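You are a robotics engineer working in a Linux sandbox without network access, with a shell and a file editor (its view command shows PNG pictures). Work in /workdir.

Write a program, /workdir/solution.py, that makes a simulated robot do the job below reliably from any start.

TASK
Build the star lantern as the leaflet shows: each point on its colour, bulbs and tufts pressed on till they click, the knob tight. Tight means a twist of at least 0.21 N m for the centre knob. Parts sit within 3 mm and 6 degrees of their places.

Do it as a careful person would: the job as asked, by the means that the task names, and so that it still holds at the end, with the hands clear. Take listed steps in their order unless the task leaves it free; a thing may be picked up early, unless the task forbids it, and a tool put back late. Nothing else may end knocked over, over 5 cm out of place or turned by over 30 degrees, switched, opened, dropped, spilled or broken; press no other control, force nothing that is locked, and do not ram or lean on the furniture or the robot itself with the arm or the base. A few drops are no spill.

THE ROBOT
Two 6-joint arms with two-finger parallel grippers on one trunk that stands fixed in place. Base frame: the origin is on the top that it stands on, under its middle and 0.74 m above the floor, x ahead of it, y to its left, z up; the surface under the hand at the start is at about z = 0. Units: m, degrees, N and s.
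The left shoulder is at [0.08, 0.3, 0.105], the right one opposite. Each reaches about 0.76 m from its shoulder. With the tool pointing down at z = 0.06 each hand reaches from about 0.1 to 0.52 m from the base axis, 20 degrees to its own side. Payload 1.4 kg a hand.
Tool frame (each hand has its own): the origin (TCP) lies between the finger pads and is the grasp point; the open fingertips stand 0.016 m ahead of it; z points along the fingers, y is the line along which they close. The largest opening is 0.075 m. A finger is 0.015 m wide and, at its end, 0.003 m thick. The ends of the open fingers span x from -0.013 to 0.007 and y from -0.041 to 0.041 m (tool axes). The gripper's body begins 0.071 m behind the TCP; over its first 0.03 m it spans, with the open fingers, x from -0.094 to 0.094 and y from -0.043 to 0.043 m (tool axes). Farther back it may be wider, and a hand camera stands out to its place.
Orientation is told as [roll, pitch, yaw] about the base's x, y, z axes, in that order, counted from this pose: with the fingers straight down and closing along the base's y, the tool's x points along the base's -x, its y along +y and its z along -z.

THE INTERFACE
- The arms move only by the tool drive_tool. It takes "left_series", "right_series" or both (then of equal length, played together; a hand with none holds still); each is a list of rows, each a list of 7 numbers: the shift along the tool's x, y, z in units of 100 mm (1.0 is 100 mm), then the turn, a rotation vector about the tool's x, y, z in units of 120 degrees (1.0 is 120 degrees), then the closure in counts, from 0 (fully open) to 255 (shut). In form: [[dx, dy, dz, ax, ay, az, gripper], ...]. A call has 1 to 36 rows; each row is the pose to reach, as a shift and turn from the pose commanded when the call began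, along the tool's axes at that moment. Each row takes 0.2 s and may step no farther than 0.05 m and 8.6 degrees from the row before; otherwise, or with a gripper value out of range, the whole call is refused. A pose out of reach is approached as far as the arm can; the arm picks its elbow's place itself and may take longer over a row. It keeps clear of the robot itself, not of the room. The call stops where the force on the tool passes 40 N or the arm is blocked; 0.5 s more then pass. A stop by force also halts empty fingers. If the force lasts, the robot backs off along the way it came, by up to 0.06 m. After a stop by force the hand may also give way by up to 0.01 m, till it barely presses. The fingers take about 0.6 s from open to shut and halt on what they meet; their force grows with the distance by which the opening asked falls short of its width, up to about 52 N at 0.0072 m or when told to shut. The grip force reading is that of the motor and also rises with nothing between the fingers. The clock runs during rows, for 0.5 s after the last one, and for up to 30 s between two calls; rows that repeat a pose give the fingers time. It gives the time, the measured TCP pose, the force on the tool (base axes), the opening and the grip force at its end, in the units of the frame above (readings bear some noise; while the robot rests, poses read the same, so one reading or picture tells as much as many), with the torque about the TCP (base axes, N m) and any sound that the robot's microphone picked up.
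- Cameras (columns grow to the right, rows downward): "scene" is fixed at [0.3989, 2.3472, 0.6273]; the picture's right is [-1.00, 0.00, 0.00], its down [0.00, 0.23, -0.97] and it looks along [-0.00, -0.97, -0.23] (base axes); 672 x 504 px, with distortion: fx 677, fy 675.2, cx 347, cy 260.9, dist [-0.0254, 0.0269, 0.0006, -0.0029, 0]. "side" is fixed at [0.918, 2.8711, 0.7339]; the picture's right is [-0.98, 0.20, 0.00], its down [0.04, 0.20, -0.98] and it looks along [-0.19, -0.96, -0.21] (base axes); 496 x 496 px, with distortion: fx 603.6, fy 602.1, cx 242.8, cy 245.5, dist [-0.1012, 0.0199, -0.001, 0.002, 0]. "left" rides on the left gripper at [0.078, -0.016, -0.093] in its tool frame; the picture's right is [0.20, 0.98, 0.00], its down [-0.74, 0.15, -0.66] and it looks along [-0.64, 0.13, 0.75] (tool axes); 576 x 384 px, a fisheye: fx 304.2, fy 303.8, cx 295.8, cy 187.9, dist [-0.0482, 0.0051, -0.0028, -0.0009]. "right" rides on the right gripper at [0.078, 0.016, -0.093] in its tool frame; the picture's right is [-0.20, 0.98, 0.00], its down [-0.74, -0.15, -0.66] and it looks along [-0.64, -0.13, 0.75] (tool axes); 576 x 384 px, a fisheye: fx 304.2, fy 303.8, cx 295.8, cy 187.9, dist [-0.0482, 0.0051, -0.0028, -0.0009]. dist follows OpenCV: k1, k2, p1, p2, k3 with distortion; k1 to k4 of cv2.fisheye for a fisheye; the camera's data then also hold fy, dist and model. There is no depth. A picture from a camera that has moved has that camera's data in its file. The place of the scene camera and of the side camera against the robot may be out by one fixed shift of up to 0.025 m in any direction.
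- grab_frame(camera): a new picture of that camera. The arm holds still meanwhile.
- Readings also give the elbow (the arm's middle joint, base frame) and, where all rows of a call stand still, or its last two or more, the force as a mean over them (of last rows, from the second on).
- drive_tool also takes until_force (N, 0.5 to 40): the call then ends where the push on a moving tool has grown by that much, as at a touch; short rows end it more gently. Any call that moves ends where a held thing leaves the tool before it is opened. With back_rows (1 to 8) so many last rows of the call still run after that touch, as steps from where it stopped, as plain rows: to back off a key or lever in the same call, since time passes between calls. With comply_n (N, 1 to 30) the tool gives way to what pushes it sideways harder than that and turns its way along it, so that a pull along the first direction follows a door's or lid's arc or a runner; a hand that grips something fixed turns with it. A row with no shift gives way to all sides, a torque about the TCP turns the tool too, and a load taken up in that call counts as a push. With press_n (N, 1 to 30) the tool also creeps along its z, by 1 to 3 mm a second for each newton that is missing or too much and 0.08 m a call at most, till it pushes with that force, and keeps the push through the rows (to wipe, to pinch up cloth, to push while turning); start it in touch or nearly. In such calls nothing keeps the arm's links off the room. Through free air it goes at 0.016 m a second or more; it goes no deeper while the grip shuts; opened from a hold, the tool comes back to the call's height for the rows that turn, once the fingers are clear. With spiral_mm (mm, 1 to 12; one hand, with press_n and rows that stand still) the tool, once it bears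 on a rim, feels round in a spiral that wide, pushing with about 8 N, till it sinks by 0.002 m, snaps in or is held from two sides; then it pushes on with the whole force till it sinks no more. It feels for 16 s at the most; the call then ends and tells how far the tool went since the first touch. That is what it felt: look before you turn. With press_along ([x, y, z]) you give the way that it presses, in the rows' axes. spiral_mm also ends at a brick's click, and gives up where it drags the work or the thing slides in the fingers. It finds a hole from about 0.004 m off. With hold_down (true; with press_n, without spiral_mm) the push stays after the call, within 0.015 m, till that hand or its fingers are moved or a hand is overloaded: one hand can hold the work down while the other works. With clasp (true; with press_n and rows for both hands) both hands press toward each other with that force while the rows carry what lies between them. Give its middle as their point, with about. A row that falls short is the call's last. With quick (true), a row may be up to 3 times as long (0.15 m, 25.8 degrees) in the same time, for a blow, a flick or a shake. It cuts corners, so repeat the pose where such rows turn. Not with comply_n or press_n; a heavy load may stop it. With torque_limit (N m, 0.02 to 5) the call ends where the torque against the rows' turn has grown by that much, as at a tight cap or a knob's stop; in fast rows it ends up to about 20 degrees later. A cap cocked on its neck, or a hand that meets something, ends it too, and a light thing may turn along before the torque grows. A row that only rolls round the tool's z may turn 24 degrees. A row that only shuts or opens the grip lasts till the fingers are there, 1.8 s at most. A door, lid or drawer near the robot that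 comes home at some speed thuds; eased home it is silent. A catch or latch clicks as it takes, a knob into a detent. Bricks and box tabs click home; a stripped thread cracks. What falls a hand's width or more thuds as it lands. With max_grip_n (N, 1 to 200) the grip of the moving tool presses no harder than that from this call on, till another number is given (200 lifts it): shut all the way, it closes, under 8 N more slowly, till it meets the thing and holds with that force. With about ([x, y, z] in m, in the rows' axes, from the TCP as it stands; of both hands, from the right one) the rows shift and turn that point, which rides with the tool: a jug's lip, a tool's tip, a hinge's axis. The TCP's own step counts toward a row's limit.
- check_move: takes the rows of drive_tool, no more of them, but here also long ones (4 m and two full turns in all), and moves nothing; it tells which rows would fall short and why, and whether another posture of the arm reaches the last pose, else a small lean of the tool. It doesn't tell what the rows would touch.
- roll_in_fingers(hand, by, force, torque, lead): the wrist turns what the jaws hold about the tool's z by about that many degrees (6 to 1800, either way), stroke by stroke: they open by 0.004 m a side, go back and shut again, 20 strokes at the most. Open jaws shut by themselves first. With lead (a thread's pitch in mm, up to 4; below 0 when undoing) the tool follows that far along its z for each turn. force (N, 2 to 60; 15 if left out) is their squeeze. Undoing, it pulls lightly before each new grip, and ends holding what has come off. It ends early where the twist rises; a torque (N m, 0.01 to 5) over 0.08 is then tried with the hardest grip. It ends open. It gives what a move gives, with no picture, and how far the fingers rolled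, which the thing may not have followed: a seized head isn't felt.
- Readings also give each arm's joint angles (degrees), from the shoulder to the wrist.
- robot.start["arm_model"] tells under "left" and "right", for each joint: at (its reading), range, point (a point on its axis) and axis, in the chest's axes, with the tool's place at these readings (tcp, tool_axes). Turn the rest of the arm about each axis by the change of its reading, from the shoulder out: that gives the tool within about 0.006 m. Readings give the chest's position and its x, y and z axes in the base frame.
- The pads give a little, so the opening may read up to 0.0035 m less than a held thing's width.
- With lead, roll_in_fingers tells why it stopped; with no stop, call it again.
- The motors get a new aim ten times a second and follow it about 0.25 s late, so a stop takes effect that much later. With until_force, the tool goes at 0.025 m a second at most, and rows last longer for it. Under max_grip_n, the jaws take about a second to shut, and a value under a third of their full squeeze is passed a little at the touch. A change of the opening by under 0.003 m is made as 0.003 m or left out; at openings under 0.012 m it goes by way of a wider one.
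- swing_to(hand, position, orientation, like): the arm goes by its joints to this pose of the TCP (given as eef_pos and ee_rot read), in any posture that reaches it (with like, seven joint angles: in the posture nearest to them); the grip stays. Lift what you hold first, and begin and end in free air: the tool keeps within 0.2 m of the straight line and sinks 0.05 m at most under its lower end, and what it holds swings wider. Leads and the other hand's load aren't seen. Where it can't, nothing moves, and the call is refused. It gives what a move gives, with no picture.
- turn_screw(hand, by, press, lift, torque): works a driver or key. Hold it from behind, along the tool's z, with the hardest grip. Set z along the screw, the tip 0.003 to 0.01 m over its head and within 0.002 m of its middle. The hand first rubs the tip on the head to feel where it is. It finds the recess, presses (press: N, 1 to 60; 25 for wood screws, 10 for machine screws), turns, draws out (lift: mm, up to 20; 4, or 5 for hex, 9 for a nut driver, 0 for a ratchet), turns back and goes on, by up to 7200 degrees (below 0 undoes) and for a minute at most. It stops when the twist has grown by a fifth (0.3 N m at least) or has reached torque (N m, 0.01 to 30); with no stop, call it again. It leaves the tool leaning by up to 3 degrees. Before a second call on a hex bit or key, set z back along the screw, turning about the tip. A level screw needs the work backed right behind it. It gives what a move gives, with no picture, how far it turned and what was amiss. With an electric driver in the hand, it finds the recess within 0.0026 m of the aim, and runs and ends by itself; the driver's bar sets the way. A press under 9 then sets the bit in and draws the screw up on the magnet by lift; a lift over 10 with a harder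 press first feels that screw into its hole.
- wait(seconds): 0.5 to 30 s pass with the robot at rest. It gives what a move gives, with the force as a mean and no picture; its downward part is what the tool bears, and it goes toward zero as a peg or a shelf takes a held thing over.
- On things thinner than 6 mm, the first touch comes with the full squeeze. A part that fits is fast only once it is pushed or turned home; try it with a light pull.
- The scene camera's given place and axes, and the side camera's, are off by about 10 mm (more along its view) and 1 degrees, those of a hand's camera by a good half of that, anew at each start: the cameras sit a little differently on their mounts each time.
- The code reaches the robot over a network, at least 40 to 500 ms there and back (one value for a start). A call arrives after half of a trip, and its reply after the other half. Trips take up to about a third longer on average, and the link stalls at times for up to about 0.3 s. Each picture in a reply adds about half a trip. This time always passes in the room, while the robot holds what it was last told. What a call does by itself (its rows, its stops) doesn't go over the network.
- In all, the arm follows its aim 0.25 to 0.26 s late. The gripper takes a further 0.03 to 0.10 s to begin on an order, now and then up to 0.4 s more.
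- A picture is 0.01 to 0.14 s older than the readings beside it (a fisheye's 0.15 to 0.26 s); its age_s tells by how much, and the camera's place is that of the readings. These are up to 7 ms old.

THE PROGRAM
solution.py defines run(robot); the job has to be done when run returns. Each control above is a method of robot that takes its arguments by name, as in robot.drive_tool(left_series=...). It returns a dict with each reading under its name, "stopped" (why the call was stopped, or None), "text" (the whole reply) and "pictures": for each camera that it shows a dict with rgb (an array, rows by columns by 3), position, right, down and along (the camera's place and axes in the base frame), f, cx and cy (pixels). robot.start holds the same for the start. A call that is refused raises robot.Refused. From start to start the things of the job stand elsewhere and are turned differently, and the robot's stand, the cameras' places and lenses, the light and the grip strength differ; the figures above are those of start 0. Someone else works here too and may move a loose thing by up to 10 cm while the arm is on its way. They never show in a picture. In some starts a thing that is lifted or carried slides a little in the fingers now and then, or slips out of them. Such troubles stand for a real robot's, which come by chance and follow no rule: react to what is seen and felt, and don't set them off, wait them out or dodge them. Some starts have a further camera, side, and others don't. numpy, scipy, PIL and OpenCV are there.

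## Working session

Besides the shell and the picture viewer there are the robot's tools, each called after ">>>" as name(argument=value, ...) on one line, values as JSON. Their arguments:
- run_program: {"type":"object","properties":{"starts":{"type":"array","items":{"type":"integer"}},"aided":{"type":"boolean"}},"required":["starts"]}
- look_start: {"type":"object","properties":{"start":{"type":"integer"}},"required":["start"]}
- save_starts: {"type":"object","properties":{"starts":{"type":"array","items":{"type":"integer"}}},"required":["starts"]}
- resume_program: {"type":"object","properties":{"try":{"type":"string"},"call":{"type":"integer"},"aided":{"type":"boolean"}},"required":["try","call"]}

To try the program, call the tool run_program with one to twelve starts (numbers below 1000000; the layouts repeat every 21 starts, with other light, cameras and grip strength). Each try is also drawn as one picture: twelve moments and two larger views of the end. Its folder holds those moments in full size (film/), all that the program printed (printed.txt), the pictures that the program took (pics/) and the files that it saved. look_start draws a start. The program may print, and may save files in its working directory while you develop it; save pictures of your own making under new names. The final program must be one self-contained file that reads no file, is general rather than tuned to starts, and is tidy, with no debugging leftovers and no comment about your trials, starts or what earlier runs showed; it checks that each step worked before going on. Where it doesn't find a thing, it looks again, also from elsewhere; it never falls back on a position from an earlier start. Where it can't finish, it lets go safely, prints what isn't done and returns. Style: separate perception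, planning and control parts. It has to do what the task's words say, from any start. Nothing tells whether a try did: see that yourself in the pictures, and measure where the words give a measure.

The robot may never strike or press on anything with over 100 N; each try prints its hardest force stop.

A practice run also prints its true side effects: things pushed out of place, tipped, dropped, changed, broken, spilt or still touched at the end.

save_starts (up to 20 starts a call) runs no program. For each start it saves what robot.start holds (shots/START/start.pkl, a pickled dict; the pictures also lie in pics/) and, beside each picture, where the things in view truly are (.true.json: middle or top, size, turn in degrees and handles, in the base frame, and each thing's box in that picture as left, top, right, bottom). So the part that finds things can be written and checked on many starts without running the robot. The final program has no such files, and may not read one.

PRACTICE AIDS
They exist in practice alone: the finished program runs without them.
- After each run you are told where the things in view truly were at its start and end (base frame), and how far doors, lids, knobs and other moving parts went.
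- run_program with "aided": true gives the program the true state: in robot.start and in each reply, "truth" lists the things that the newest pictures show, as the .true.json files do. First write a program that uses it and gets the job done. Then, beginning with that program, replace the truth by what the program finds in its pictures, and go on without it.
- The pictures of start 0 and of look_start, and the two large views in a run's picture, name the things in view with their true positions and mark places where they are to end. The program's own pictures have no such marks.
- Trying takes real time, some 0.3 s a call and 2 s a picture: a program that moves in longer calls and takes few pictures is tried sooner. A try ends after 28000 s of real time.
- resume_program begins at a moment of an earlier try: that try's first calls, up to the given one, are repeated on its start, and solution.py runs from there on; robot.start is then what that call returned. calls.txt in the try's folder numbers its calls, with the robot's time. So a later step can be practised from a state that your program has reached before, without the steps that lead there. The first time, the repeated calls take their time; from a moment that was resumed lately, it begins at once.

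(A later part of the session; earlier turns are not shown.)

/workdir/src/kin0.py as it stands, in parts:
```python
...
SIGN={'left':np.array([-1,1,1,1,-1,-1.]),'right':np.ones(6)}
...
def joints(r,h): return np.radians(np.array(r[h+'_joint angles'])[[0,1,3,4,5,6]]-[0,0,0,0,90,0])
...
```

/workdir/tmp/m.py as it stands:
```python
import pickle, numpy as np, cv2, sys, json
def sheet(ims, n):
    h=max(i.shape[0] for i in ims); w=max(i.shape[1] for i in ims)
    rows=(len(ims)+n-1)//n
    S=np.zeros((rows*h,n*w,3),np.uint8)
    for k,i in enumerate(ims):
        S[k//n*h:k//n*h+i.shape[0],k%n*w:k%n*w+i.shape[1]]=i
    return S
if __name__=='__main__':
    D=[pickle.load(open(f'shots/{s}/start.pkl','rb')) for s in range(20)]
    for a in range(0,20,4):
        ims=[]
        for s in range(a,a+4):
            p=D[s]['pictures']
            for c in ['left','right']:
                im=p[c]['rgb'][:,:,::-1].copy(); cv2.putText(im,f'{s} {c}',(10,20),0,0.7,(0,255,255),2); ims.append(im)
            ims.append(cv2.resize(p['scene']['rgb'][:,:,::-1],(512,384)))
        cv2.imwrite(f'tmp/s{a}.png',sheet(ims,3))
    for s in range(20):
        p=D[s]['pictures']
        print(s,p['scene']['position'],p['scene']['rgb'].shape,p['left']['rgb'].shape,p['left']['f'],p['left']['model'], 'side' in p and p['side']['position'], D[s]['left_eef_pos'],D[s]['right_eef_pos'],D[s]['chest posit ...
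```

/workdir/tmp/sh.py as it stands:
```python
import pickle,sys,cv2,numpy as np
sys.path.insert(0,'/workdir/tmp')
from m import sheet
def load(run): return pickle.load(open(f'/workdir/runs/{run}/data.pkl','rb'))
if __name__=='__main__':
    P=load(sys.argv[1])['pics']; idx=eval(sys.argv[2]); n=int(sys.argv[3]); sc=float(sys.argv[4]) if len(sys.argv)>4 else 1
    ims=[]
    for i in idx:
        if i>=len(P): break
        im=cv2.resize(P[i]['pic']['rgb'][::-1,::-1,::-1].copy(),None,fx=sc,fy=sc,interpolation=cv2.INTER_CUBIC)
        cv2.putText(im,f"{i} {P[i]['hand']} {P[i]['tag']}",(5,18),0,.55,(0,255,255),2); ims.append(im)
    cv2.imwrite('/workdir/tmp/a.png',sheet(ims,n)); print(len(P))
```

```bash
cd /workdir; python - <<'E'
import sys; sys.path[:0]=['tmp','src']
from sh import load
from kin0 import *
D=load('006_start5'); L=D['log']
for l in L[-4:]:
    print(np.degrees(l['cmd']['left']),np.degrees(joints(l['r'],'left')),l['r']['left_eef_pos'],l['r']['t'])
print(L[-1]['r']['text'][:900])
for run in ['006_start5','006_start2','006_start8','006_start1']:
    L=load(run)['log']
    for i,l in enumerate(L):
        for h in SIGN:
            e=np.degrees(l['cmd'][h]-joints(l['r'],h))
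            if np.abs(e).max()>3: print(run,i,h,e,np.degrees(l['cmd'][h]),l['r']['text'][:200])
E
tail -5 runs/006_start5/calls.txt | cut -c1-300
```

```text
[  0.1471 -11.6012 118.5111  58.3516  14.6094  48.4712] [ -2.2  31.5  95.3  18.3 -20.3  63.1] [0.5606, 0.2245, 0.0423] 123.7
[-15.9167  -2.7604 105.8289  78.3089 -14.0429 -93.591 ] [-13.6  37.8  86.1  48.5 -50.3 -77.1] [0.5082, 0.305, 0.0137] 128.7
[ 22.5332  -2.9359 103.2943  73.9921 -28.7181 -76.6196] [  4.8  35.6  83.6  47.7 -48.4 -81.8] [0.5104, 0.1667, 0.0403] 131.2
[-36.1177 -47.6401 140.2193  55.6325 -34.2754 -45.8585] [-15.7  17.1 142.3 -67.4 -30.7  -6.4] [0.5229, 0.3461, 0.0983] 135.5
t: 135.5
left_eef_pos: [0.5229, 0.3461, 0.0983]
left_ee_rot: [73.0, -84.3, -88.1]
left_wrist_force: [-0.1, 0.0, -1.2]
left_mean force: [11.01, 3.6, 18.4]
left_wrist_torque: [0.09, 0.15, 0.0]
left_opening: 0.0164
left_grip_force: 0.0
left_joint angles: [-15.7, 17.1, 0.0, 142.3, -67.4, 59.3, -6.4]
left_elbow: [0.154, 0.3261, 0.357]
right_eef_pos: [0.1999, -0.298, 0.1497]
right_ee_rot: [0.6, 0.1, -0.3]
right_wrist_force: [0.6, -0.5, -0.5]
right_mean force: [0.65, 0.37, 0.28]
right_wrist_torque: [0.03, 0.0, -0.02]
right_opening: 0.075
right_grip_force: 0.1
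right_joint angles: [0.0, -18.9, 0.0, 114.7, 84.3, 89.4, 0.4]
right_elbow: [-0.0059, -0.3, 0.355]
left joints allow a turn about the tool's z of: [110.0, -120.0]
chest position: [0.0001, 0.0001, 0.1049]
chest axes: [[1.0, 0.0, 0.0], [0.0, 1.0, 0.0], [0.0, 0.0, 1.0]]
stops so far: 1
stopped in row 15 (left hand): the arm was blocked (hand o
006_start5 24 left [ 1.7977 -2.6782  3.9866 -4.0409  0.5382  5.2724] [  0.0977 -41.4782 136.4866  60.0591  -1.0618   2.5724] t: 77.4
left_eef_pos: [0.2132, 0.3019, 0.1159]
left_ee_rot: [-0.5, -22.3, -1.3]
left_wrist_force: [2.8, 3.1, 3.3]
left_wrist_torque: [-0.03, 0.11, -0.09]
left_opening: 0.075
left_grip_force: 0.2
left_
006_start5 25 left [-24.8478 -18.8526   3.9187  10.4057 -19.8599 -41.0618] [-26.2478 -57.7526 136.7187  73.5057 -21.3599 -41.9618] t: 78.3
left_eef_pos: [0.2159, 0.3001, 0.1155]
left_ee_rot: [-1.1, -23.0, 0.4]
left_wrist_force: [2.5, 3.5, 4.2]
left_wrist_torque: [-0.06, 0.08, -0.12]
left_opening: 0.0158
left_grip_force: 0.1
left_
006_start5 26 left [  9.0039 -21.0836  10.939   -1.454    0.8389 -11.5449] [  5.8039 -14.5836 119.539   57.546   -3.4611 -17.3449] t: 80.7
left_eef_pos: [0.3379, 0.3078, 0.0744]
left_ee_rot: [-3.7, -6.3, -2.6]
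left_wrist_force: [-6.9, 2.2, -2.9]
left_mean force: [-5.87, 1.12, -2.91]
left_wrist_torque: [-0.11, -0.01, -0.11]
left_o
006_start5 27 left [ 29.7586 -23.9639  15.1507   2.0738  12.7032   6.7963] [ 62.3586 -22.3639 107.0507  79.4738  11.0032  35.7963] t: 83.4
left_eef_pos: [0.2779, 0.1293, 0.1711]
left_ee_rot: [-5.9, -7.1, -3.4]
left_wrist_force: [1.9, 0.3, -3.3]
left_mean force: [0.33, 0.68, -4.27]
left_wrist_torque: [-0.12, 0.01, -0.09]
left_open
006_start5 28 left [  6.5512 -21.7988  12.3251  -2.067    4.0792  -6.0917] [ 10.1512 -13.6988  95.8251  85.133   10.5792  55.4083] t: 86.3
left_eef_pos: [0.3461, 0.2623, 0.1756]
left_ee_rot: [2.0, -6.3, 57.9]
left_wrist_force: [-6.8, 0.0, -5.1]
left_wrist_torque: [-0.11, -0.05, -0.11]
left_opening: 0.04
left_grip_force: 0.0
left_
006_start5 29 left [ -0.6746 -17.0714   7.521    2.0023  -3.1755 -15.0598] [-16.8746  -9.0714 112.521   65.7023 -18.3755 -71.4598] t: 90.5
left_eef_pos: [0.3458, 0.3745, 0.0803]
left_ee_rot: [-5.8, -14.5, -39.8]
left_wrist_force: [4.7, 0.6, 2.4]
left_mean force: [4.96, 0.15, 2.51]
left_wrist_torque: [0.04, 0.15, 0.06]
left_openin
006_start5 30 left [  5.7749 -23.0043  10.1433  -0.1338   3.3115  -7.7109] [  6.4749 -18.8043 101.8433  84.0662   3.9115  26.0891] t: 94.0
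left_eef_pos: [0.3121, 0.2741, 0.1621]
left_ee_rot: [0.5, -0.2, 33.1]
left_wrist_force: [-0.9, 1.5, -5.0]
left_mean force: [-0.53, 1.54, -4.61]
left_wrist_torque: [-0.09, -0.04, -0.04]
left_op
006_start5 31 left [  2.5936 -19.791    9.4068  -1.1805  -0.042  -11.2968] [ -2.3064 -12.691   97.7068  83.2195  -2.342  -18.8968] t: 96.4
left_eef_pos: [0.3185, 0.3215, 0.1634]
left_ee_rot: [-2.2, -0.6, -2.7]
left_wrist_force: [-7.4, -2.5, -5.2]
left_mean force: [-6.88, -2.04, -5.26]
left_wrist_torque: [0.14, 0.06, 0.06]
left_op
006_start5 32 left [-14.4034 -15.0252   3.0045  11.9737 -12.8685 -28.1117] [-26.9034 -42.0252 133.2045  66.7737 -30.9685 -43.0117] t: 98.6
left_eef_pos: [0.2652, 0.3037, 0.1083]
left_ee_rot: [-11.6, -25.8, -3.2]
left_wrist_force: [2.8, -1.3, 4.0]
left_mean force: [2.46, -1.44, 3.38]
left_wrist_torque: [0.06, 0.16, 0.1]
left_openi
006_start5 33 left [  6.2155 -20.2889  13.7921  -4.3818   3.8807  -6.5955] [  2.6155   5.7111 101.1921  69.6182   5.2807  57.5045] t: 102.5
left_eef_pos: [0.3956, 0.2853, 0.0632]
left_ee_rot: [7.3, 2.0, 67.7]
left_wrist_force: [-7.2, 0.7, -2.1]
left_mean force: [-7.93, 0.42, -2.25]
left_wrist_torque: [-0.1, -0.06, -0.08]
left_ope
006_start5 34 left [  7.9012 -23.2924  13.0721  -0.5306   2.2655  -7.8452] [ 13.0012 -15.7924 109.6721  67.7694  -4.3345  -4.1452] t: 106.0
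left_eef_pos: [0.3516, 0.2518, 0.1227]
left_ee_rot: [-7.0, -7.2, -1.4]
left_wrist_force: [7.4, 0.9, 3.4]
left_mean force: [7.43, 0.36, 3.28]
left_wrist_torque: [0.11, 0.07, 0.08]
left_opening
006_start5 35 left [-11.3414 -13.1526   1.5585  12.1586 -15.8968 -23.5699] [-31.0414 -37.9526 141.3585  45.6586 -39.3968 -36.0699] t: 108.4
left_eef_pos: [0.3056, 0.3271, 0.0765]
left_ee_rot: [-15.6, -35.7, 5.6]
left_wrist_force: [4.5, 0.2, 3.1]
left_mean force: [3.48, -0.19, 3.25]
left_wrist_torque: [0.0, 0.16, 0.15]
left_openin
006_start5 36 left [ 30.407  -11.4581  15.0737  -6.4302  17.7323  15.9652] [46.407  43.1419 47.0737 80.6698  3.8323 37.8652] t: 111.5
left_eef_pos: [0.4876, 0.1193, 0.0982]
left_ee_rot: [-15.2, -0.7, 5.3]
left_wrist_force: [-4.8, 1.7, -1.6]
left_wrist_torque: [-0.11, -0.09, -0.08]
left_opening: 0.0397
left_grip_force: 0.0
l
006_start5 37 left [  9.2082 -63.1544  61.4947  -2.5201   9.5693 -33.4204] [ 15.3082 -18.3544 107.1947  84.4799  -3.9307 -27.1204] t: 113.0
left_eef_pos: [0.4709, 0.2125, 0.1143]
left_ee_rot: [-13.7, -1.1, 0.0]
left_wrist_force: [12.1, -2.3, 3.8]
left_wrist_torque: [0.05, -0.04, 0.03]
left_opening: 0.0577
left_grip_force: 0.0
lef
006_start5 38 left [-41.7791 -61.3706  23.3326  29.2369 -35.0183 -74.4882] [-27.5791 -58.6706 140.0326  65.9369 -22.8183 -22.9882] t: 116.0
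left_eef_pos: [0.3988, 0.2158, 0.0666]
left_ee_rot: [-12.4, -23.8, 42.5]
left_wrist_force: [7.6, -1.0, 1.6]
left_mean force: [7.49, -0.42, 1.47]
left_wrist_torque: [-0.04, 0.13, -0.1]
left_op
006_start5 39 left [ 30.9993 -73.3456  97.3642 -22.9676   7.6904 -19.9922] [ 45.0993  -7.6456 113.8642  53.9324  -8.6096  -8.6922] t: 118.9
left_eef_pos: [0.5676, 0.1156, 0.0754]
left_ee_rot: [-20.0, -17.4, -2.8]
left_wrist_force: [2.9, -1.4, -0.6]
left_wrist_torque: [0.13, 0.02, 0.09]
left_opening: 0.0747
left_grip_force: 0.1
le
006_start5 40 left [ 20.6499 -45.0382  59.8009   1.0696  17.7782   6.9272] [34.7499 20.5618 78.2009 77.4696  1.3782 18.1272] t: 120.4
left_eef_pos: [0.5652, 0.1161, 0.0671]
left_ee_rot: [-19.9, -16.1, -2.9]
left_wrist_force: [6.3, -2.0, -0.8]
left_wrist_torque: [0.12, 0.11, 0.13]
left_opening: 0.0397
left_grip_force: 0.1
le
006_start5 41 left [  2.3471 -43.1012  23.2111  40.0516  34.9094 -14.6288] [  0.1471 -11.6012 118.5111  58.3516  14.6094  48.4712] t: 123.7
left_eef_pos: [0.5606, 0.2245, 0.0423]
left_ee_rot: [-39.7, -0.3, 58.9]
left_wrist_force: [-6.1, -9.1, 9.0]
left_mean force: [0.41, -11.19, 12.04]
left_wrist_torque: [-0.44, 0.06, 0.07]
left_
006_start5 42 left [ -2.3167 -40.5604  19.7289  29.8089  36.2571 -16.491 ] [-15.9167  -2.7604 105.8289  78.3089 -14.0429 -93.591 ] t: 128.7
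left_eef_pos: [0.5082, 0.305, 0.0137]
left_ee_rot: [-3.7, -50.6, -65.3]
left_wrist_force: [-8.3, -9.8, 12.8]
left_mean force: [-6.92, -8.97, 13.92]
left_wrist_torque: [-0.12, 0.28, 0.21]
left
006_start5 43 left [ 17.7332 -38.5359  19.6943  26.2921  19.6819   5.1804] [ 22.5332  -2.9359 103.2943  73.9921 -28.7181 -76.6196] t: 131.2
left_eef_pos: [0.5104, 0.1667, 0.0403]
left_ee_rot: [10.7, -48.9, -97.3]
left_wrist_force: [0.4, -0.4, -3.6]
left_mean force: [0.26, -0.38, -3.94]
left_wrist_torque: [0.16, 0.09, 0.11]
left_o
006_start5 44 left [-20.4177 -64.7401  -2.0807 123.0325  -3.5754 -39.4585] [-36.1177 -47.6401 140.2193  55.6325 -34.2754 -45.8585] t: 135.5
left_eef_pos: [0.5229, 0.3461, 0.0983]
left_ee_rot: [73.0, -84.3, -88.1]
left_wrist_force: [-0.1, 0.0, -1.2]
left_mean force: [11.01, 3.6, 18.4]
left_wrist_torque: [0.09, 0.15, 0.0]
left_open
006_start2 28 left [ 35.5573 -21.0445   8.3026  15.742   15.8352   9.5434] [ 64.6573 -68.7445 142.8026  69.442   11.4352  -0.8566] t: 83.0
left_eef_pos: [0.2197, 0.2052, 0.1433]
left_ee_rot: [4.1, -39.5, -42.6]
left_wrist_force: [1.3, 1.0, 3.5]
left_wrist_torque: [-0.09, -0.09, -0.12]
left_opening: 0.0749
left_grip_force: 0.0
lef
006_start2 29 left [  5.3346 -13.6571   8.8156   4.1219  -6.3073 -15.6019] [ -5.3654 -33.4571 135.9156  41.6219 -28.4073 -31.1019] t: 85.7
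left_eef_pos: [0.3465, 0.3018, 0.1233]
left_ee_rot: [-10.7, -39.6, -8.0]
left_wrist_force: [-4.8, -3.0, -3.9]
left_mean force: [-4.54, -1.88, -3.83]
left_wrist_torque: [0.03, 0.19, 0.1]
left_o
006_start2 30 left [ 15.9456 -18.0615  28.2477 -12.1958   6.1581  -4.6596] [ 19.4456  18.3385  85.6477  73.2042  -7.6419 -65.0596] t: 89.1
left_eef_pos: [0.4661, 0.2727, 0.1165]
left_ee_rot: [-6.1, -12.4, -63.3]
left_wrist_force: [-13.7, 0.7, -5.9]
left_mean force: [-11.18, 0.7, -5.04]
left_wrist_torque: [-0.06, -0.07, 0.08]
left
006_start2 31 left [  6.9667 -15.0396  13.842   -9.0045  -4.2466 -11.5039] [ -9.8333 -18.9396 130.242   25.0955  13.0534  -1.0039] t: 93.4
left_eef_pos: [0.3781, 0.4396, 0.1101]
left_ee_rot: [10.2, -35.9, 29.2]
left_wrist_force: [6.7, 1.6, 2.5]
left_mean force: [7.16, 0.89, 2.49]
left_wrist_torque: [-0.13, 0.12, -0.12]
left_openi
006_start2 32 left [ 16.6848 -10.3488  18.8467  -4.8516   0.6988  -0.3333] [ 6.5848 37.1512 58.6467 81.0484  1.2988 29.9667] t: 95.3
left_eef_pos: [0.5037, 0.3578, 0.1111]
left_ee_rot: [-2.9, -6.1, 40.5]
left_wrist_force: [-13.7, -2.0, -6.2]
left_wrist_torque: [0.11, -0.07, -0.05]
left_opening: 0.028
left_grip_force: 0.0
le
006_start2 33 left [ 18.3104 -10.5545  15.4129  -2.6236   2.004    1.1645] [25.9104 26.7455 66.5129 83.3764 15.304  93.2645] t: 98.1
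left_eef_pos: [0.5043, 0.2357, 0.1367]
left_ee_rot: [-6.2, -13.0, 85.8]
left_wrist_force: [11.9, -0.6, 4.6]
left_mean force: [12.41, -1.85, 4.44]
left_wrist_torque: [-0.09, -0.05, -0.08]
left_
006_start2 34 left [16.2611 -8.5867 14.0222 -1.7098  0.8645 -2.0162] [  3.2611  28.7133  69.0222  84.8902 -19.2355  83.1838] t: 100.6
left_eef_pos: [0.4992, 0.3002, 0.1498]
left_ee_rot: [-2.9, 19.9, 97.4]
left_wrist_force: [5.9, 1.4, 3.1]
left_mean force: [6.06, 1.13, 3.1]
left_wrist_torque: [0.15, 0.0, 0.07]
left_opening: 
006_start2 35 left [ 18.3131 -10.1003  11.1913  -2.4834   1.6085  -0.5818] [22.4131 20.7997 65.5913 79.0166 -3.7915 -8.8818] t: 105.2
left_eef_pos: [0.4653, 0.2615, 0.1677]
left_ee_rot: [-3.4, -13.9, -12.6]
left_wrist_force: [2.1, 0.4, -2.3]
left_mean force: [1.07, 0.46, -3.31]
left_wrist_torque: [-0.07, 0.12, 0.09]
left_op
006_start2 36 left [16.9223 -8.0514  7.565   1.2201  1.7529 -0.2213] [ 16.4223   4.2486 103.965   50.1201   6.1529  16.0787] t: 107.5
left_eef_pos: [0.44, 0.3035, 0.1027]
left_ee_rot: [-2.4, -22.7, 18.1]
left_wrist_force: [9.8, -1.3, 2.4]
left_mean force: [8.22, -0.43, 2.34]
left_wrist_torque: [-0.02, 0.11, -0.08]
left_open
006_start2 37 left [22.0224 -6.2994  4.6195  5.045  -0.8822  3.6955] [ 54.2224  -8.0994 106.8195  81.645    1.2178 -66.7045] t: 112.3
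left_eef_pos: [0.3059, 0.2009, 0.1444]
left_ee_rot: [3.5, 1.0, -102.5]
left_wrist_force: [5.6, -3.8, 1.9]
left_mean force: [5.49, -2.6, 2.73]
left_wrist_torque: [0.04, -0.1, 0.07]
left_openin
006_start2 38 left [16.3893 -5.7528  5.8232  1.015  -0.0669 -0.9258] [  7.5893   6.6472  98.3232  50.015  -10.1669 -29.6258] t: 116.0
left_eef_pos: [0.4569, 0.3527, 0.1242]
left_ee_rot: [4.7, -27.5, -23.5]
left_wrist_force: [-8.3, -1.3, -3.5]
left_mean force: [-8.2, -1.99, -3.44]
left_wrist_torque: [0.11, 0.09, -0.04]
left_
006_start2 39 left [16.663  -7.9393  6.2923  5.636   0.2144 -2.3576] [ 10.563   -7.3393 116.2923  71.336  -42.8856 -85.2576] t: 119.3
left_eef_pos: [0.3491, 0.2486, 0.1138]
left_ee_rot: [-1.6, -43.2, -77.6]
left_wrist_force: [5.5, 1.4, 0.4]
left_mean force: [5.5, 2.6, 1.43]
left_wrist_torque: [0.13, -0.05, 0.02]
left_openin
006_start2 40 left [15.1693 -5.4958  6.2292  3.1362  2.425  -2.5089] [ -8.2307  16.7042  80.2292  72.4362 -32.075  -69.0089] t: 121.9
left_eef_pos: [0.4619, 0.4074, 0.152]
left_ee_rot: [0.8, -37.1, -47.9]
left_wrist_force: [-8.6, -5.6, -5.4]
left_mean force: [-8.09, -4.34, -4.99]
left_wrist_torque: [-0.03, -0.21, -0.08]
lef
006_start2 41 left [21.7828 -8.9777 -0.0203 11.3957  4.1854  3.0398] [ 35.5828 -51.5777 143.8797  46.5957  13.1854  13.7398] t: 125.2
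left_eef_pos: [0.2846, 0.2636, 0.1068]
left_ee_rot: [-1.3, -44.3, 1.1]
left_wrist_force: [2.9, 1.1, 3.6]
left_mean force: [2.17, 1.24, 4.04]
left_wrist_torque: [0.02, 0.14, -0.13]
left_openin
006_start2 42 left [17.986  -6.0721  8.378   1.0802  0.2971  1.0442] [25.686  16.7279 74.778  76.2802 10.1971 54.9442] t: 128.2
left_eef_pos: [0.4621, 0.239, 0.1699]
left_ee_rot: [-7.2, -16.9, 48.6]
left_wrist_force: [-8.1, 1.0, -5.5]
left_mean force: [-8.05, 0.8, -5.5]
left_wrist_torque: [0.05, -0.1, -0.06]
left_open
006_start2 43 left [21.1242 -4.2902  8.7245 -1.2028 -0.7978  2.8432] [ 63.9242  20.6098  77.8245  72.2972  -3.0978 -28.0568] t: 133.0
left_eef_pos: [0.3603, 0.0432, 0.144]
left_ee_rot: [4.5, -11.9, -74.4]
left_wrist_force: [-1.6, 0.9, 1.7]
left_mean force: [-0.45, 0.94, 2.82]
left_wrist_torque: [0.12, 0.05, 0.12]
left_openi
006_start2 44 left [13.7892 -6.3365  5.137   4.5324  0.9394 -6.0711] [-22.2108  13.2635  96.037   71.0324 -43.7606 -91.6711] t: 136.7
left_eef_pos: [0.4076, 0.4466, 0.1012]
left_ee_rot: [-0.2, -44.8, -50.7]
left_wrist_force: [6.6, 6.4, 1.8]
left_mean force: [6.56, 7.13, 2.03]
left_wrist_torque: [0.03, 0.16, 0.06]
left_openi
006_start2 45 left [15.2581 -5.5687  1.9059  7.2417  1.6227 -2.6993] [ -3.0419 -21.4687 107.7059  74.4417  -7.7773 -16.4993] t: 139.9
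left_eef_pos: [0.2995, 0.3616, 0.1819]
left_ee_rot: [-3.3, -24.5, 3.3]
left_wrist_force: [2.9, 3.9, 4.2]
left_mean force: [2.84, 2.75, 3.49]
left_wrist_torque: [0.01, -0.11, -0.12]
left_openi
006_start2 46 left [17.4533 -6.6377  6.1224  1.2946  1.6972 -0.2646] [ 17.9533   1.2623 109.0224  42.0946   8.0972  32.5354] t: 142.4
left_eef_pos: [0.4489, 0.2916, 0.1048]
left_ee_rot: [-11.3, -26.9, 36.6]
left_wrist_force: [-5.6, 0.9, -1.9]
left_mean force: [-6.71, 0.96, -2.89]
left_wrist_torque: [-0.05, 0.18, -0.13]
left
006_start2 47 left [19.6078 -4.8763  6.3431  3.39    1.6227  3.2005] [42.1078 10.7237 95.2431 63.69   34.0227 63.4005] t: 144.3
left_eef_pos: [0.4362, 0.2052, 0.1238]
left_ee_rot: [2.0, -35.4, 41.4]
left_wrist_force: [-7.5, 5.1, -3.9]
left_mean force: [-7.49, 4.19, -3.5]
left_wrist_torque: [-0.11, 0.02, -0.1]
left_ope
006_start2 48 left [16.427  -7.0997  5.2279  3.779   0.6091 -2.1575] [  7.827   -5.3997 101.0279  64.079   -6.0909 -14.2575] t: 147.3
left_eef_pos: [0.3872, 0.3392, 0.1575]
left_ee_rot: [-1.6, -23.0, -4.4]
left_wrist_force: [7.4, 0.3, 4.3]
left_mean force: [6.74, 0.54, 4.29]
left_wrist_torque: [0.02, 0.09, 0.13]
left_openin
006_start2 49 left [17.1176 -8.6258 14.4912 -2.8816  2.3522 -0.1928] [ 8.9176 33.1742 64.8912 84.1184 -0.6478  9.2072] t: 149.7
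left_eef_pos: [0.461, 0.342, 0.1117]
left_ee_rot: [-3.1, -0.2, 17.6]
left_wrist_force: [-10.1, -1.0, -3.6]
left_mean force: [-10.16, -0.57, -4.57]
left_wrist_torque: [-0.07, -0.12, -0.06]
lef
006_start2 50 left [20.1613 -7.0044  8.0796  1.889   1.1137  3.7604] [48.0613 13.8956 86.0796 78.889  31.2137 93.3604] t: 152.8
left_eef_pos: [0.4192, 0.1616, 0.1336]
left_ee_rot: [-4.6, -30.1, 64.1]
left_wrist_force: [7.8, -5.4, 3.7]
left_mean force: [7.98, -4.89, 3.77]
left_wrist_torque: [-0.02, 0.18, -0.07]
left_op
006_start2 51 left [17.7018 -7.4974  6.0361  2.883   0.1824 -0.5914] [20.7018  6.5026 79.8361 82.283   1.6824 15.1086] t: 155.8
left_eef_pos: [0.3974, 0.2748, 0.1863]
left_ee_rot: [-2.1, -12.6, 13.1]
left_wrist_force: [1.4, -1.0, -2.3]
left_mean force: [1.09, -0.49, -3.23]
left_wrist_torque: [0.03, -0.09, 0.09]
left_o
006_start2 52 left [17.4363 -8.4507 14.4022 -4.3649  1.7922  0.3859] [20.6363 31.2493 64.4022 75.7351  5.7922 34.2859] t: 157.9
left_eef_pos: [0.4987, 0.263, 0.1251]
left_ee_rot: [-2.4, -10.7, 31.3]
left_wrist_force: [-10.6, 0.9, -4.2]
left_mean force: [-10.92, 1.07, -5.13]
left_wrist_torque: [-0.06, 0.06, -0.07]
left
006_start2 53 left [16.9142 -8.9181 11.7426 -0.2651  0.6497 -1.3611] [ 8.8142 22.6819 73.0426 81.8349  0.4497 19.0389] t: 159.9
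left_eef_pos: [0.4441, 0.3386, 0.1347]
left_ee_rot: [-2.0, -4.6, 28.5]
left_wrist_force: [9.6, 0.9, 3.5]
left_mean force: [10.39, 1.25, 3.11]
left_wrist_torque: [0.1, -0.11, 0.06]
left_openin
006_start2 54 left [17.7795 -7.4913  8.7841  0.0236  2.0313  0.7117] [19.7795 12.6087 80.2841 73.7236  6.6313 34.7117] t: 161.6
left_eef_pos: [0.4426, 0.2755, 0.1632]
left_ee_rot: [-4.6, -14.7, 33.2]
left_wrist_force: [8.2, 0.1, 4.6]
left_mean force: [8.15, -0.5, 4.82]
left_wrist_torque: [-0.07, 0.16, -0.12]
left_open
006_start2 55 left [19.0508 -6.9959  4.4768  4.1545  2.1009  0.2089] [ 24.7508 -16.6959 111.9768  67.1545   6.9009  15.7089] t: 163.8
left_eef_pos: [0.3248, 0.2761, 0.1506]
left_ee_rot: [-0.7, -19.9, 10.8]
left_wrist_force: [3.5, -0.1, 3.4]
left_mean force: [3.99, 0.54, 3.65]
left_wrist_torque: [-0.09, 0.13, 0.02]
left_open
006_start2 56 left [16.7421 -5.8033  4.6807  2.1724  0.6002 -1.9351] [ 10.6421  -0.6033 101.4807  61.9724  -4.1998 -26.9351] t: 166.2
left_eef_pos: [0.3907, 0.3398, 0.1339]
left_ee_rot: [3.6, -18.4, -20.3]
left_wrist_force: [-6.1, -1.1, -3.0]
left_mean force: [-6.36, -1.49, -3.94]
left_wrist_torque: [0.03, 0.13, 0.06]
left_
006_start2 57 left [14.5707 -4.2224  3.5122  2.2065 -0.6785 -3.4966] [-20.3293  14.2776  89.8122  44.1065 -21.6785 -27.0966] t: 168.7
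left_eef_pos: [0.4554, 0.5229, 0.1317]
left_ee_rot: [-4.1, -38.6, 6.4]
left_wrist_force: [-6.6, -3.7, -2.4]
left_mean force: [-6.49, -5.22, -3.19]
left_wrist_torque: [0.03, 0.11, 0.0]
left_op
006_start2 58 left [15.0353 -6.8342  4.6025  6.0299  2.5608 -2.0483] [-10.1647  -2.3342 102.2025  64.2299 -10.8392 -13.5483] t: 170.3
left_eef_pos: [0.3736, 0.4138, 0.1373]
left_ee_rot: [-9.2, -21.9, 13.1]
left_wrist_force: [5.0, 3.7, 3.0]
left_wrist_torque: [0.0, -0.12, -0.09]
left_opening: 0.0161
left_grip_force: 0.0
left
006_start2 59 left [15.4    -6.746   3.2927  7.3533  3.1    -1.1   ] [ -0.     -18.946  114.5927  84.3533   0.      -0.    ] t: 171.7
left_eef_pos: [0.244, 0.3401, 0.141]
left_ee_rot: [-3.2, -3.8, 16.5]
left_wrist_force: [2.8, 2.4, 3.0]
left_wrist_torque: [-0.02, -0.11, -0.08]
left_opening: 0.0161
left_grip_force: 0.0
left_
006_start2 60 left [15.3    -6.746   3.1927  6.6533  2.4    -2.2   ] [ -0.     -18.946  114.5927  84.3533   0.      -0.    ] t: 175.9
left_eef_pos: [0.2402, 0.3403, 0.1412]
left_ee_rot: [-2.5, -3.0, 17.5]
left_wrist_force: [3.2, 2.1, 2.5]
left_mean force: [3.42, 2.66, 2.72]
left_wrist_torque: [-0.05, -0.1, -0.08]
left_openi
006_start2 61 left [15.3    -6.746   3.1927  6.6533  2.4    -2.2   ] [ -0.     -18.946  114.5927  84.3533   0.      -0.    ] t: 178.3
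left_eef_pos: [0.24, 0.3402, 0.141]
left_ee_rot: [-2.5, -3.0, 17.4]
left_wrist_force: [3.8, 1.6, 2.0]
left_mean force: [3.28, 2.68, 2.73]
left_wrist_torque: [-0.07, -0.09, -0.09]
left_opening
006_start2 62 left [15.3    -6.746   3.0927  6.6533  2.4    -2.2   ] [ -0.     -18.946  114.5927  84.3533   0.      -0.    ] t: 181.8
left_eef_pos: [0.2397, 0.3401, 0.1409]
left_ee_rot: [-2.5, -2.9, 17.4]
left_wrist_force: [2.9, 2.7, 3.3]
left_mean force: [3.16, 2.13, 2.8]
left_wrist_torque: [-0.06, -0.07, -0.09]
left_openi
006_start2 63 left [15.2    -6.746   3.0927  6.6533  2.4    -2.2   ] [ -0.     -18.946  114.5927  84.3533   0.      -0.    ] t: 184.1
left_eef_pos: [0.2398, 0.3402, 0.1408]
left_ee_rot: [-2.5, -2.9, 17.4]
left_wrist_force: [2.4, 2.0, 3.0]
left_mean force: [2.97, 2.3, 2.47]
left_wrist_torque: [-0.04, -0.13, -0.07]
left_openi
006_start2 64 left [15.2    -6.746   2.9927  6.5533  2.4    -2.2   ] [ -0.     -18.946  114.5927  84.3533   0.      -0.    ] t: 186.7
left_eef_pos: [0.2396, 0.3401, 0.1406]
left_ee_rot: [-2.5, -2.8, 17.4]
left_wrist_force: [3.0, 1.9, 2.0]
left_mean force: [2.95, 2.18, 2.4]
left_wrist_torque: [-0.03, -0.09, -0.08]
left_openi
006_start2 65 left [15.2    -6.646   2.9927  6.5533  2.3    -2.2   ] [ -0.     -18.946  114.5927  84.3533   0.      -0.    ] t: 188.8
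left_eef_pos: [0.2394, 0.34, 0.1405]
left_ee_rot: [-2.5, -2.8, 17.4]
left_wrist_force: [2.3, 1.8, 1.9]
left_mean force: [3.19, 2.07, 1.95]
left_wrist_torque: [-0.02, -0.1, -0.08]
left_opening
006_start2 66 left [15.2    -6.646   2.9927  6.5533  2.3    -2.2   ] [ -0.     -18.946  114.5927  84.3533   0.      -0.    ] t: 191.4
left_eef_pos: [0.2393, 0.3399, 0.1404]
left_ee_rot: [-2.4, -2.8, 17.4]
left_wrist_force: [3.3, 1.9, 2.3]
left_mean force: [2.84, 2.09, 1.83]
left_wrist_torque: [-0.05, -0.1, -0.08]
left_openi
006_start2 67 left [15.2    -6.646   2.8927  6.5533  2.3    -2.2   ] [ -0.     -18.946  114.5927  84.3533   0.      -0.    ] t: 194.5
left_eef_pos: [0.2392, 0.34, 0.1403]
left_ee_rot: [-2.4, -2.7, 17.4]
left_wrist_force: [1.9, 2.7, 2.5]
left_mean force: [2.85, 1.89, 2.04]
left_wrist_torque: [-0.03, -0.08, -0.07]
left_openin
006_start2 68 left [15.2    -6.646   2.8927  6.5533  2.3    -2.2   ] [ -0.     -18.946  114.5927  84.3533   0.      -0.    ] t: 198.1
left_eef_pos: [0.239, 0.3399, 0.1402]
left_ee_rot: [-2.4, -2.7, 17.4]
left_wrist_force: [3.0, 2.0, 1.3]
left_mean force: [2.65, 1.93, 1.96]
left_wrist_torque: [-0.02, -0.1, -0.06]
left_openin
006_start2 69 left [15.2    -6.646   2.7927  6.5533  2.3    -2.2   ] [ -0.     -18.946  114.5927  84.3533   0.      -0.    ] t: 201.2
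left_eef_pos: [0.2388, 0.3398, 0.1401]
left_ee_rot: [-2.4, -2.7, 17.4]
left_wrist_force: [1.8, 2.5, 1.5]
left_mean force: [2.63, 1.81, 1.79]
left_wrist_torque: [-0.03, -0.1, -0.09]
left_openi
006_start2 70 left [15.2    -6.646   2.7927  6.5533  2.3    -2.2   ] [ -0.     -18.946  114.5927  84.3533   0.      -0.    ] t: 204.0
left_eef_pos: [0.2387, 0.3397, 0.14]
left_ee_rot: [-2.4, -2.6, 17.4]
left_wrist_force: [2.2, 1.2, 1.1]
left_mean force: [2.29, 1.52, 1.46]
left_wrist_torque: [-0.06, -0.1, -0.07]
left_opening
006_start2 71 left [15.1    -6.646   2.7927  6.5533  2.3    -2.2   ] [ -0.     -18.946  114.5927  84.3533   0.      -0.    ] t: 205.9
left_eef_pos: [0.2382, 0.3395, 0.1399]
left_ee_rot: [-2.4, -2.6, 17.4]
left_wrist_force: [2.6, 1.5, 1.9]
left_mean force: [2.97, 2.05, 1.21]
left_wrist_torque: [-0.08, -0.07, -0.07]
left_open
006_start2 72 left [15.1    -6.646   2.7927  6.5533  2.3    -2.2   ] [ -0.     -18.946  114.5927  84.3533   0.      -0.    ] t: 208.7
left_eef_pos: [0.2381, 0.3395, 0.1398]
left_ee_rot: [-2.4, -2.6, 17.4]
left_wrist_force: [1.7, 0.9, 1.4]
left_mean force: [2.66, 1.61, 1.49]
left_wrist_torque: [0.0, -0.13, -0.05]
left_openin
006_start2 73 left [15.1    -6.646   2.6927  6.5533  2.3    -2.2   ] [ -0.     -18.946  114.5927  84.3533   0.      -0.    ] t: 212.4
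left_eef_pos: [0.2379, 0.3394, 0.1397]
left_ee_rot: [-2.4, -2.6, 17.4]
left_wrist_force: [3.0, 1.8, 1.6]
left_mean force: [2.46, 1.25, 1.22]
left_wrist_torque: [-0.05, -0.09, -0.07]
left_open
006_start2 74 left [15.1    -6.546   2.6927  6.5533  2.3    -2.3   ] [ -0.     -18.946  114.5927  84.3533   0.      -0.    ] t: 215.5
left_eef_pos: [0.2378, 0.3393, 0.1397]
left_ee_rot: [-2.4, -2.5, 17.4]
left_wrist_force: [1.3, 1.0, 0.9]
left_mean force: [2.33, 1.37, 1.02]
left_wrist_torque: [-0.07, -0.12, -0.07]
left_open
006_start2 75 left [15.1    -6.546   2.6927  6.4533  2.3    -2.3   ] [ -0.     -18.946  114.5927  84.3533   0.      -0.    ] t: 218.3
left_eef_pos: [0.2379, 0.3394, 0.1395]
left_ee_rot: [-2.4, -2.5, 17.4]
left_wrist_force: [3.6, 1.4, 1.7]
left_mean force: [2.34, 1.56, 1.37]
left_wrist_torque: [-0.04, -0.12, -0.03]
left_open
006_start2 76 left [15.1    -6.546   2.6927  6.4533  2.3    -2.3   ] [ -0.     -18.946  114.5927  84.3533   0.      -0.    ] t: 221.2
left_eef_pos: [0.2378, 0.3394, 0.1394]
left_ee_rot: [-2.4, -2.5, 17.4]
left_wrist_force: [2.7, 1.0, 0.0]
left_mean force: [2.07, 1.35, 1.32]
left_wrist_torque: [-0.06, -0.06, -0.02]
left_open
006_start2 77 left [15.1    -6.546   2.5927  6.4533  2.3    -2.3   ] [ -0.     -18.946  114.5927  84.3533   0.      -0.    ] t: 223.7
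left_eef_pos: [0.2377, 0.3393, 0.1394]
left_ee_rot: [-2.4, -2.5, 17.4]
left_wrist_force: [1.9, 1.3, 1.1]
left_mean force: [2.09, 1.2, 0.83]
left_wrist_torque: [-0.02, -0.09, -0.05]
left_openi
006_start2 78 left [15.1    -6.546   2.5927  6.4533  2.3    -2.3   ] [ -0.     -18.946  114.5927  84.3533   0.      -0.    ] t: 225.9
left_eef_pos: [0.2376, 0.3393, 0.1394]
left_ee_rot: [-2.4, -2.5, 17.4]
left_wrist_force: [2.8, 1.1, 1.4]
left_mean force: [1.88, 0.86, 1.08]
left_wrist_torque: [-0.08, -0.12, -0.07]
left_open
006_start2 79 left [15.1    -6.546   2.5927  6.4533  2.3    -2.3   ] [ -0.     -18.946  114.5927  84.3533   0.      -0.    ] t: 228.4
left_eef_pos: [0.2375, 0.3393, 0.1393]
left_ee_rot: [-2.4, -2.4, 17.4]
left_wrist_force: [2.8, 2.1, 1.5]
left_mean force: [2.0, 1.15, 0.93]
left_wrist_torque: [-0.03, -0.1, -0.07]
left_openin
006_start2 80 left [15.1    -6.546   2.5927  6.4533  2.3    -2.3   ] [ -0.     -18.946  114.5927  84.3533   0.      -0.    ] t: 232.4
left_eef_pos: [0.2374, 0.3392, 0.1393]
left_ee_rot: [-2.3, -2.4, 17.4]
left_wrist_force: [2.9, 1.1, 0.9]
left_mean force: [1.7, 1.18, 0.59]
left_wrist_torque: [-0.03, -0.09, -0.05]
left_openi
006_start2 81 left [15.1    -6.546   2.5927  6.4533  2.2    -2.3   ] [ -0.     -18.946  114.5927  84.3533   0.      -0.    ] t: 236.1
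left_eef_pos: [0.2373, 0.3394, 0.1393]
left_ee_rot: [-2.3, -2.4, 17.4]
left_wrist_force: [2.4, 0.7, 0.6]
left_mean force: [1.83, 1.09, 0.78]
left_wrist_torque: [-0.07, -0.11, -0.06]
left_open
006_start2 82 left [15.1    -6.546   2.5927  6.4533  2.2    -2.3   ] [ -0.     -18.946  114.5927  84.3533   0.      -0.    ] t: 238.7
left_eef_pos: [0.2372, 0.3394, 0.1393]
left_ee_rot: [-2.3, -2.4, 17.4]
left_wrist_force: [2.9, 1.6, -0.3]
left_mean force: [1.84, 0.9, 0.26]
left_wrist_torque: [-0.04, -0.12, -0.08]
left_open
006_start2 83 left [15.1    -6.546   2.4927  6.4533  2.2    -2.3   ] [ -0.     -18.946  114.5927  84.3533   0.      -0.    ] t: 242.1
left_eef_pos: [0.2371, 0.3394, 0.1393]
left_ee_rot: [-2.3, -2.4, 17.4]
left_wrist_force: [2.5, 1.6, 1.2]
left_mean force: [1.38, 1.23, 0.47]
left_wrist_torque: [-0.04, -0.09, -0.07]
left_open
006_start2 84 left [15.1    -6.446   2.4927  6.4533  2.2    -2.3   ] [ -0.     -18.946  114.5927  84.3533   0.      -0.    ] t: 246.0
left_eef_pos: [0.237, 0.3393, 0.1393]
left_ee_rot: [-2.3, -2.4, 17.4]
left_wrist_force: [2.0, 1.5, -0.4]
left_mean force: [1.61, 1.18, 0.73]
left_wrist_torque: [-0.06, -0.07, -0.06]
left_open
006_start2 85 left [15.1    -6.446   2.4927  6.4533  2.2    -2.3   ] [ -0.     -18.946  114.5927  84.3533   0.      -0.    ] t: 249.7
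left_eef_pos: [0.2369, 0.3393, 0.1392]
left_ee_rot: [-2.3, -2.3, 17.4]
left_wrist_force: [1.3, -0.2, 0.1]
left_mean force: [1.71, 1.01, 0.38]
left_wrist_torque: [-0.05, -0.11, -0.05]
left_ope
006_start2 86 left [15.1    -6.446   2.4927  6.4533  2.2    -2.3   ] [ -0.     -18.946  114.5927  84.3533   0.      -0.    ] t: 251.9
left_eef_pos: [0.2368, 0.3393, 0.1392]
left_ee_rot: [-2.3, -2.3, 17.4]
left_wrist_force: [0.9, 1.4, 0.0]
left_mean force: [1.86, 1.06, 0.27]
left_wrist_torque: [-0.01, -0.09, -0.06]
left_open
006_start2 87 left [15.1    -6.446   2.4927  6.4533  2.2    -2.3   ] [ -0.     -18.946  114.5927  84.3533   0.      -0.    ] t: 253.8
left_eef_pos: [0.2368, 0.3393, 0.1392]
left_ee_rot: [-2.3, -2.3, 17.4]
left_wrist_force: [1.6, 0.3, 0.3]
left_mean force: [1.37, 0.74, 0.38]
left_wrist_torque: [-0.05, -0.09, -0.07]
left_open
006_start2 88 left [15.1    -6.446   2.4927  6.3533  2.2    -2.3   ] [ -0.     -18.946  114.5927  84.3533   0.      -0.    ] t: 256.5
left_eef_pos: [0.2366, 0.3392, 0.1393]
left_ee_rot: [-2.3, -2.3, 17.4]
left_wrist_force: [1.4, 1.6, 0.2]
left_mean force: [1.35, 0.79, 0.19]
left_wrist_torque: [-0.06, -0.1, -0.01]
left_openi
006_start2 89 left [15.1    -6.446   2.4927  6.3533  2.2    -2.3   ] [ -0.     -18.946  114.5927  84.3533   0.      -0.    ] t: 259.7
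left_eef_pos: [0.2365, 0.3391, 0.1393]
left_ee_rot: [-2.3, -2.3, 17.4]
left_wrist_force: [0.3, 0.8, -0.2]
left_mean force: [1.32, 0.79, 0.3]
left_wrist_torque: [-0.01, -0.06, -0.1]
left_openi
006_start2 90 left [15.1    -6.446   2.4927  6.3533  2.2    -2.3   ] [ -0.     -18.946  114.5927  84.3533   0.      -0.    ] t: 262.0
left_eef_pos: [0.2365, 0.3391, 0.1393]
left_ee_rot: [-2.3, -2.3, 17.4]
left_wrist_force: [1.1, 1.3, -0.4]
left_wrist_torque: [0.0, -0.07, -0.05]
left_opening: 0.0161
left_grip_force: 0.0
left
006_start2 91 left [15.1    -6.446   2.4927  6.3533  2.2    -2.3   ] [ -0.     -18.946  114.5927  84.3533   0.      -0.    ] t: 264.6
left_eef_pos: [0.2364, 0.3391, 0.1393]
left_ee_rot: [-2.3, -2.3, 17.4]
left_wrist_force: [1.1, 0.0, 0.3]
left_wrist_torque: [-0.05, -0.07, -0.08]
left_opening: 0.0161
left_grip_force: 0.1
lef
87 128.7 s drive_tool
88 128.8 s grab_frame
89 131.2 s drive_tool
90 131.3 s grab_frame
91 135.5 s drive_tool
```

View /workdir/runs/006_start5/film.png

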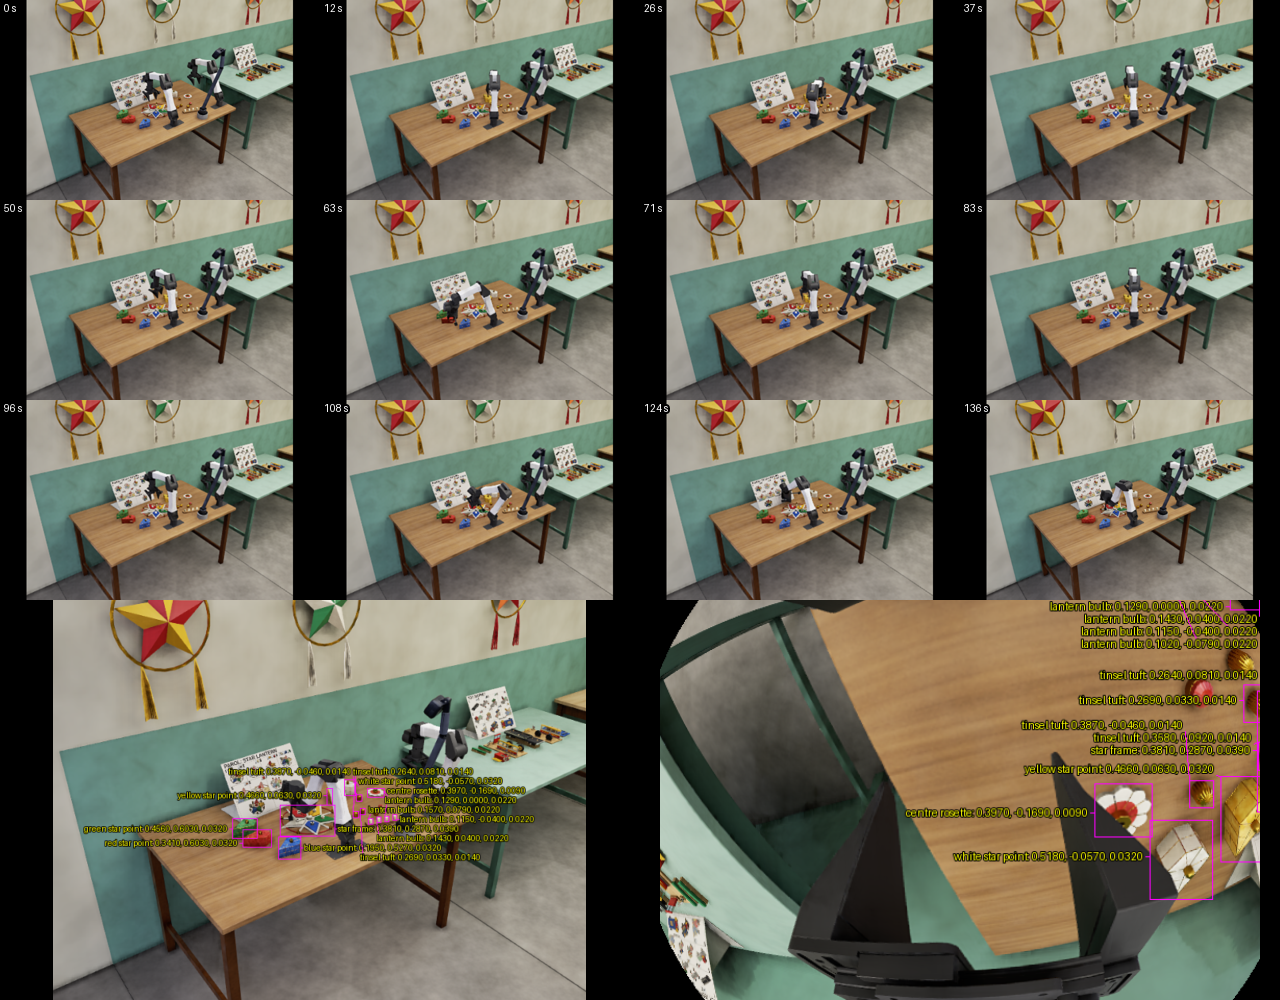

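```bash
cd /workdir; python - <<'E'
import sys; sys.path[:0]=['tmp','src']
from sh import load
from kin0 import *
for run in ['006_start5','006_start2','006_start8','006_start1']:
    L=load(run)['log']; seen=0
    for i,l in enumerate(L):
        t=l['r']['text']; tail=t[t.find('stops so far'):].split('\n')[1:]
        tail=[x for x in tail if 'truth' not in x[:8] and x.strip()]
        if tail and seen<5: print(run,i,l['r']['stopped'],[x[:330] for x in tail],{h:np.degrees(l['cmd'][h]).round() for h in SIGN}); seen+=1
    print(run,[i for i,l in enumerate(L) if max(np.abs(np.degrees(l['cmd'][h]-joints(l['r'],h))).max() for h in SIGN)>3][:3],len(L))
print([k for k in l['r']])
E
```

```text
006_start5 44 stopped in row 15 (left hand): the arm was blocked (hand on something outside); the commanded pose is now the measured one ['stopped in row 15 (left hand): the arm was blocked (hand on something outside); the commanded pose is now the measured one'] {'left': array([-36., -48., 140.,  56., -34., -46.]), 'right': array([  0., -19., 115.,  84.,  -0.,   0.])}
006_start5 [24, 25, 26] 45
006_start2 [28, 29, 30] 92
006_start8 [] 92
006_start1 [] 34
['stopped', 'text', 't', 'left_eef_pos', 'left_ee_rot', 'left_wrist_force', 'left_wrist_torque', 'left_opening', 'left_grip_force', 'left_joint angles', 'left_elbow', 'right_eef_pos', 'right_ee_rot', 'right_wrist_force', 'right_wrist_torque', 'right_opening', 'right_grip_force', 'right_joint angles', 'right_elbow', "left joints allow a turn about the tool's z of", 'chest position', 'chest axes', 'truth']
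```

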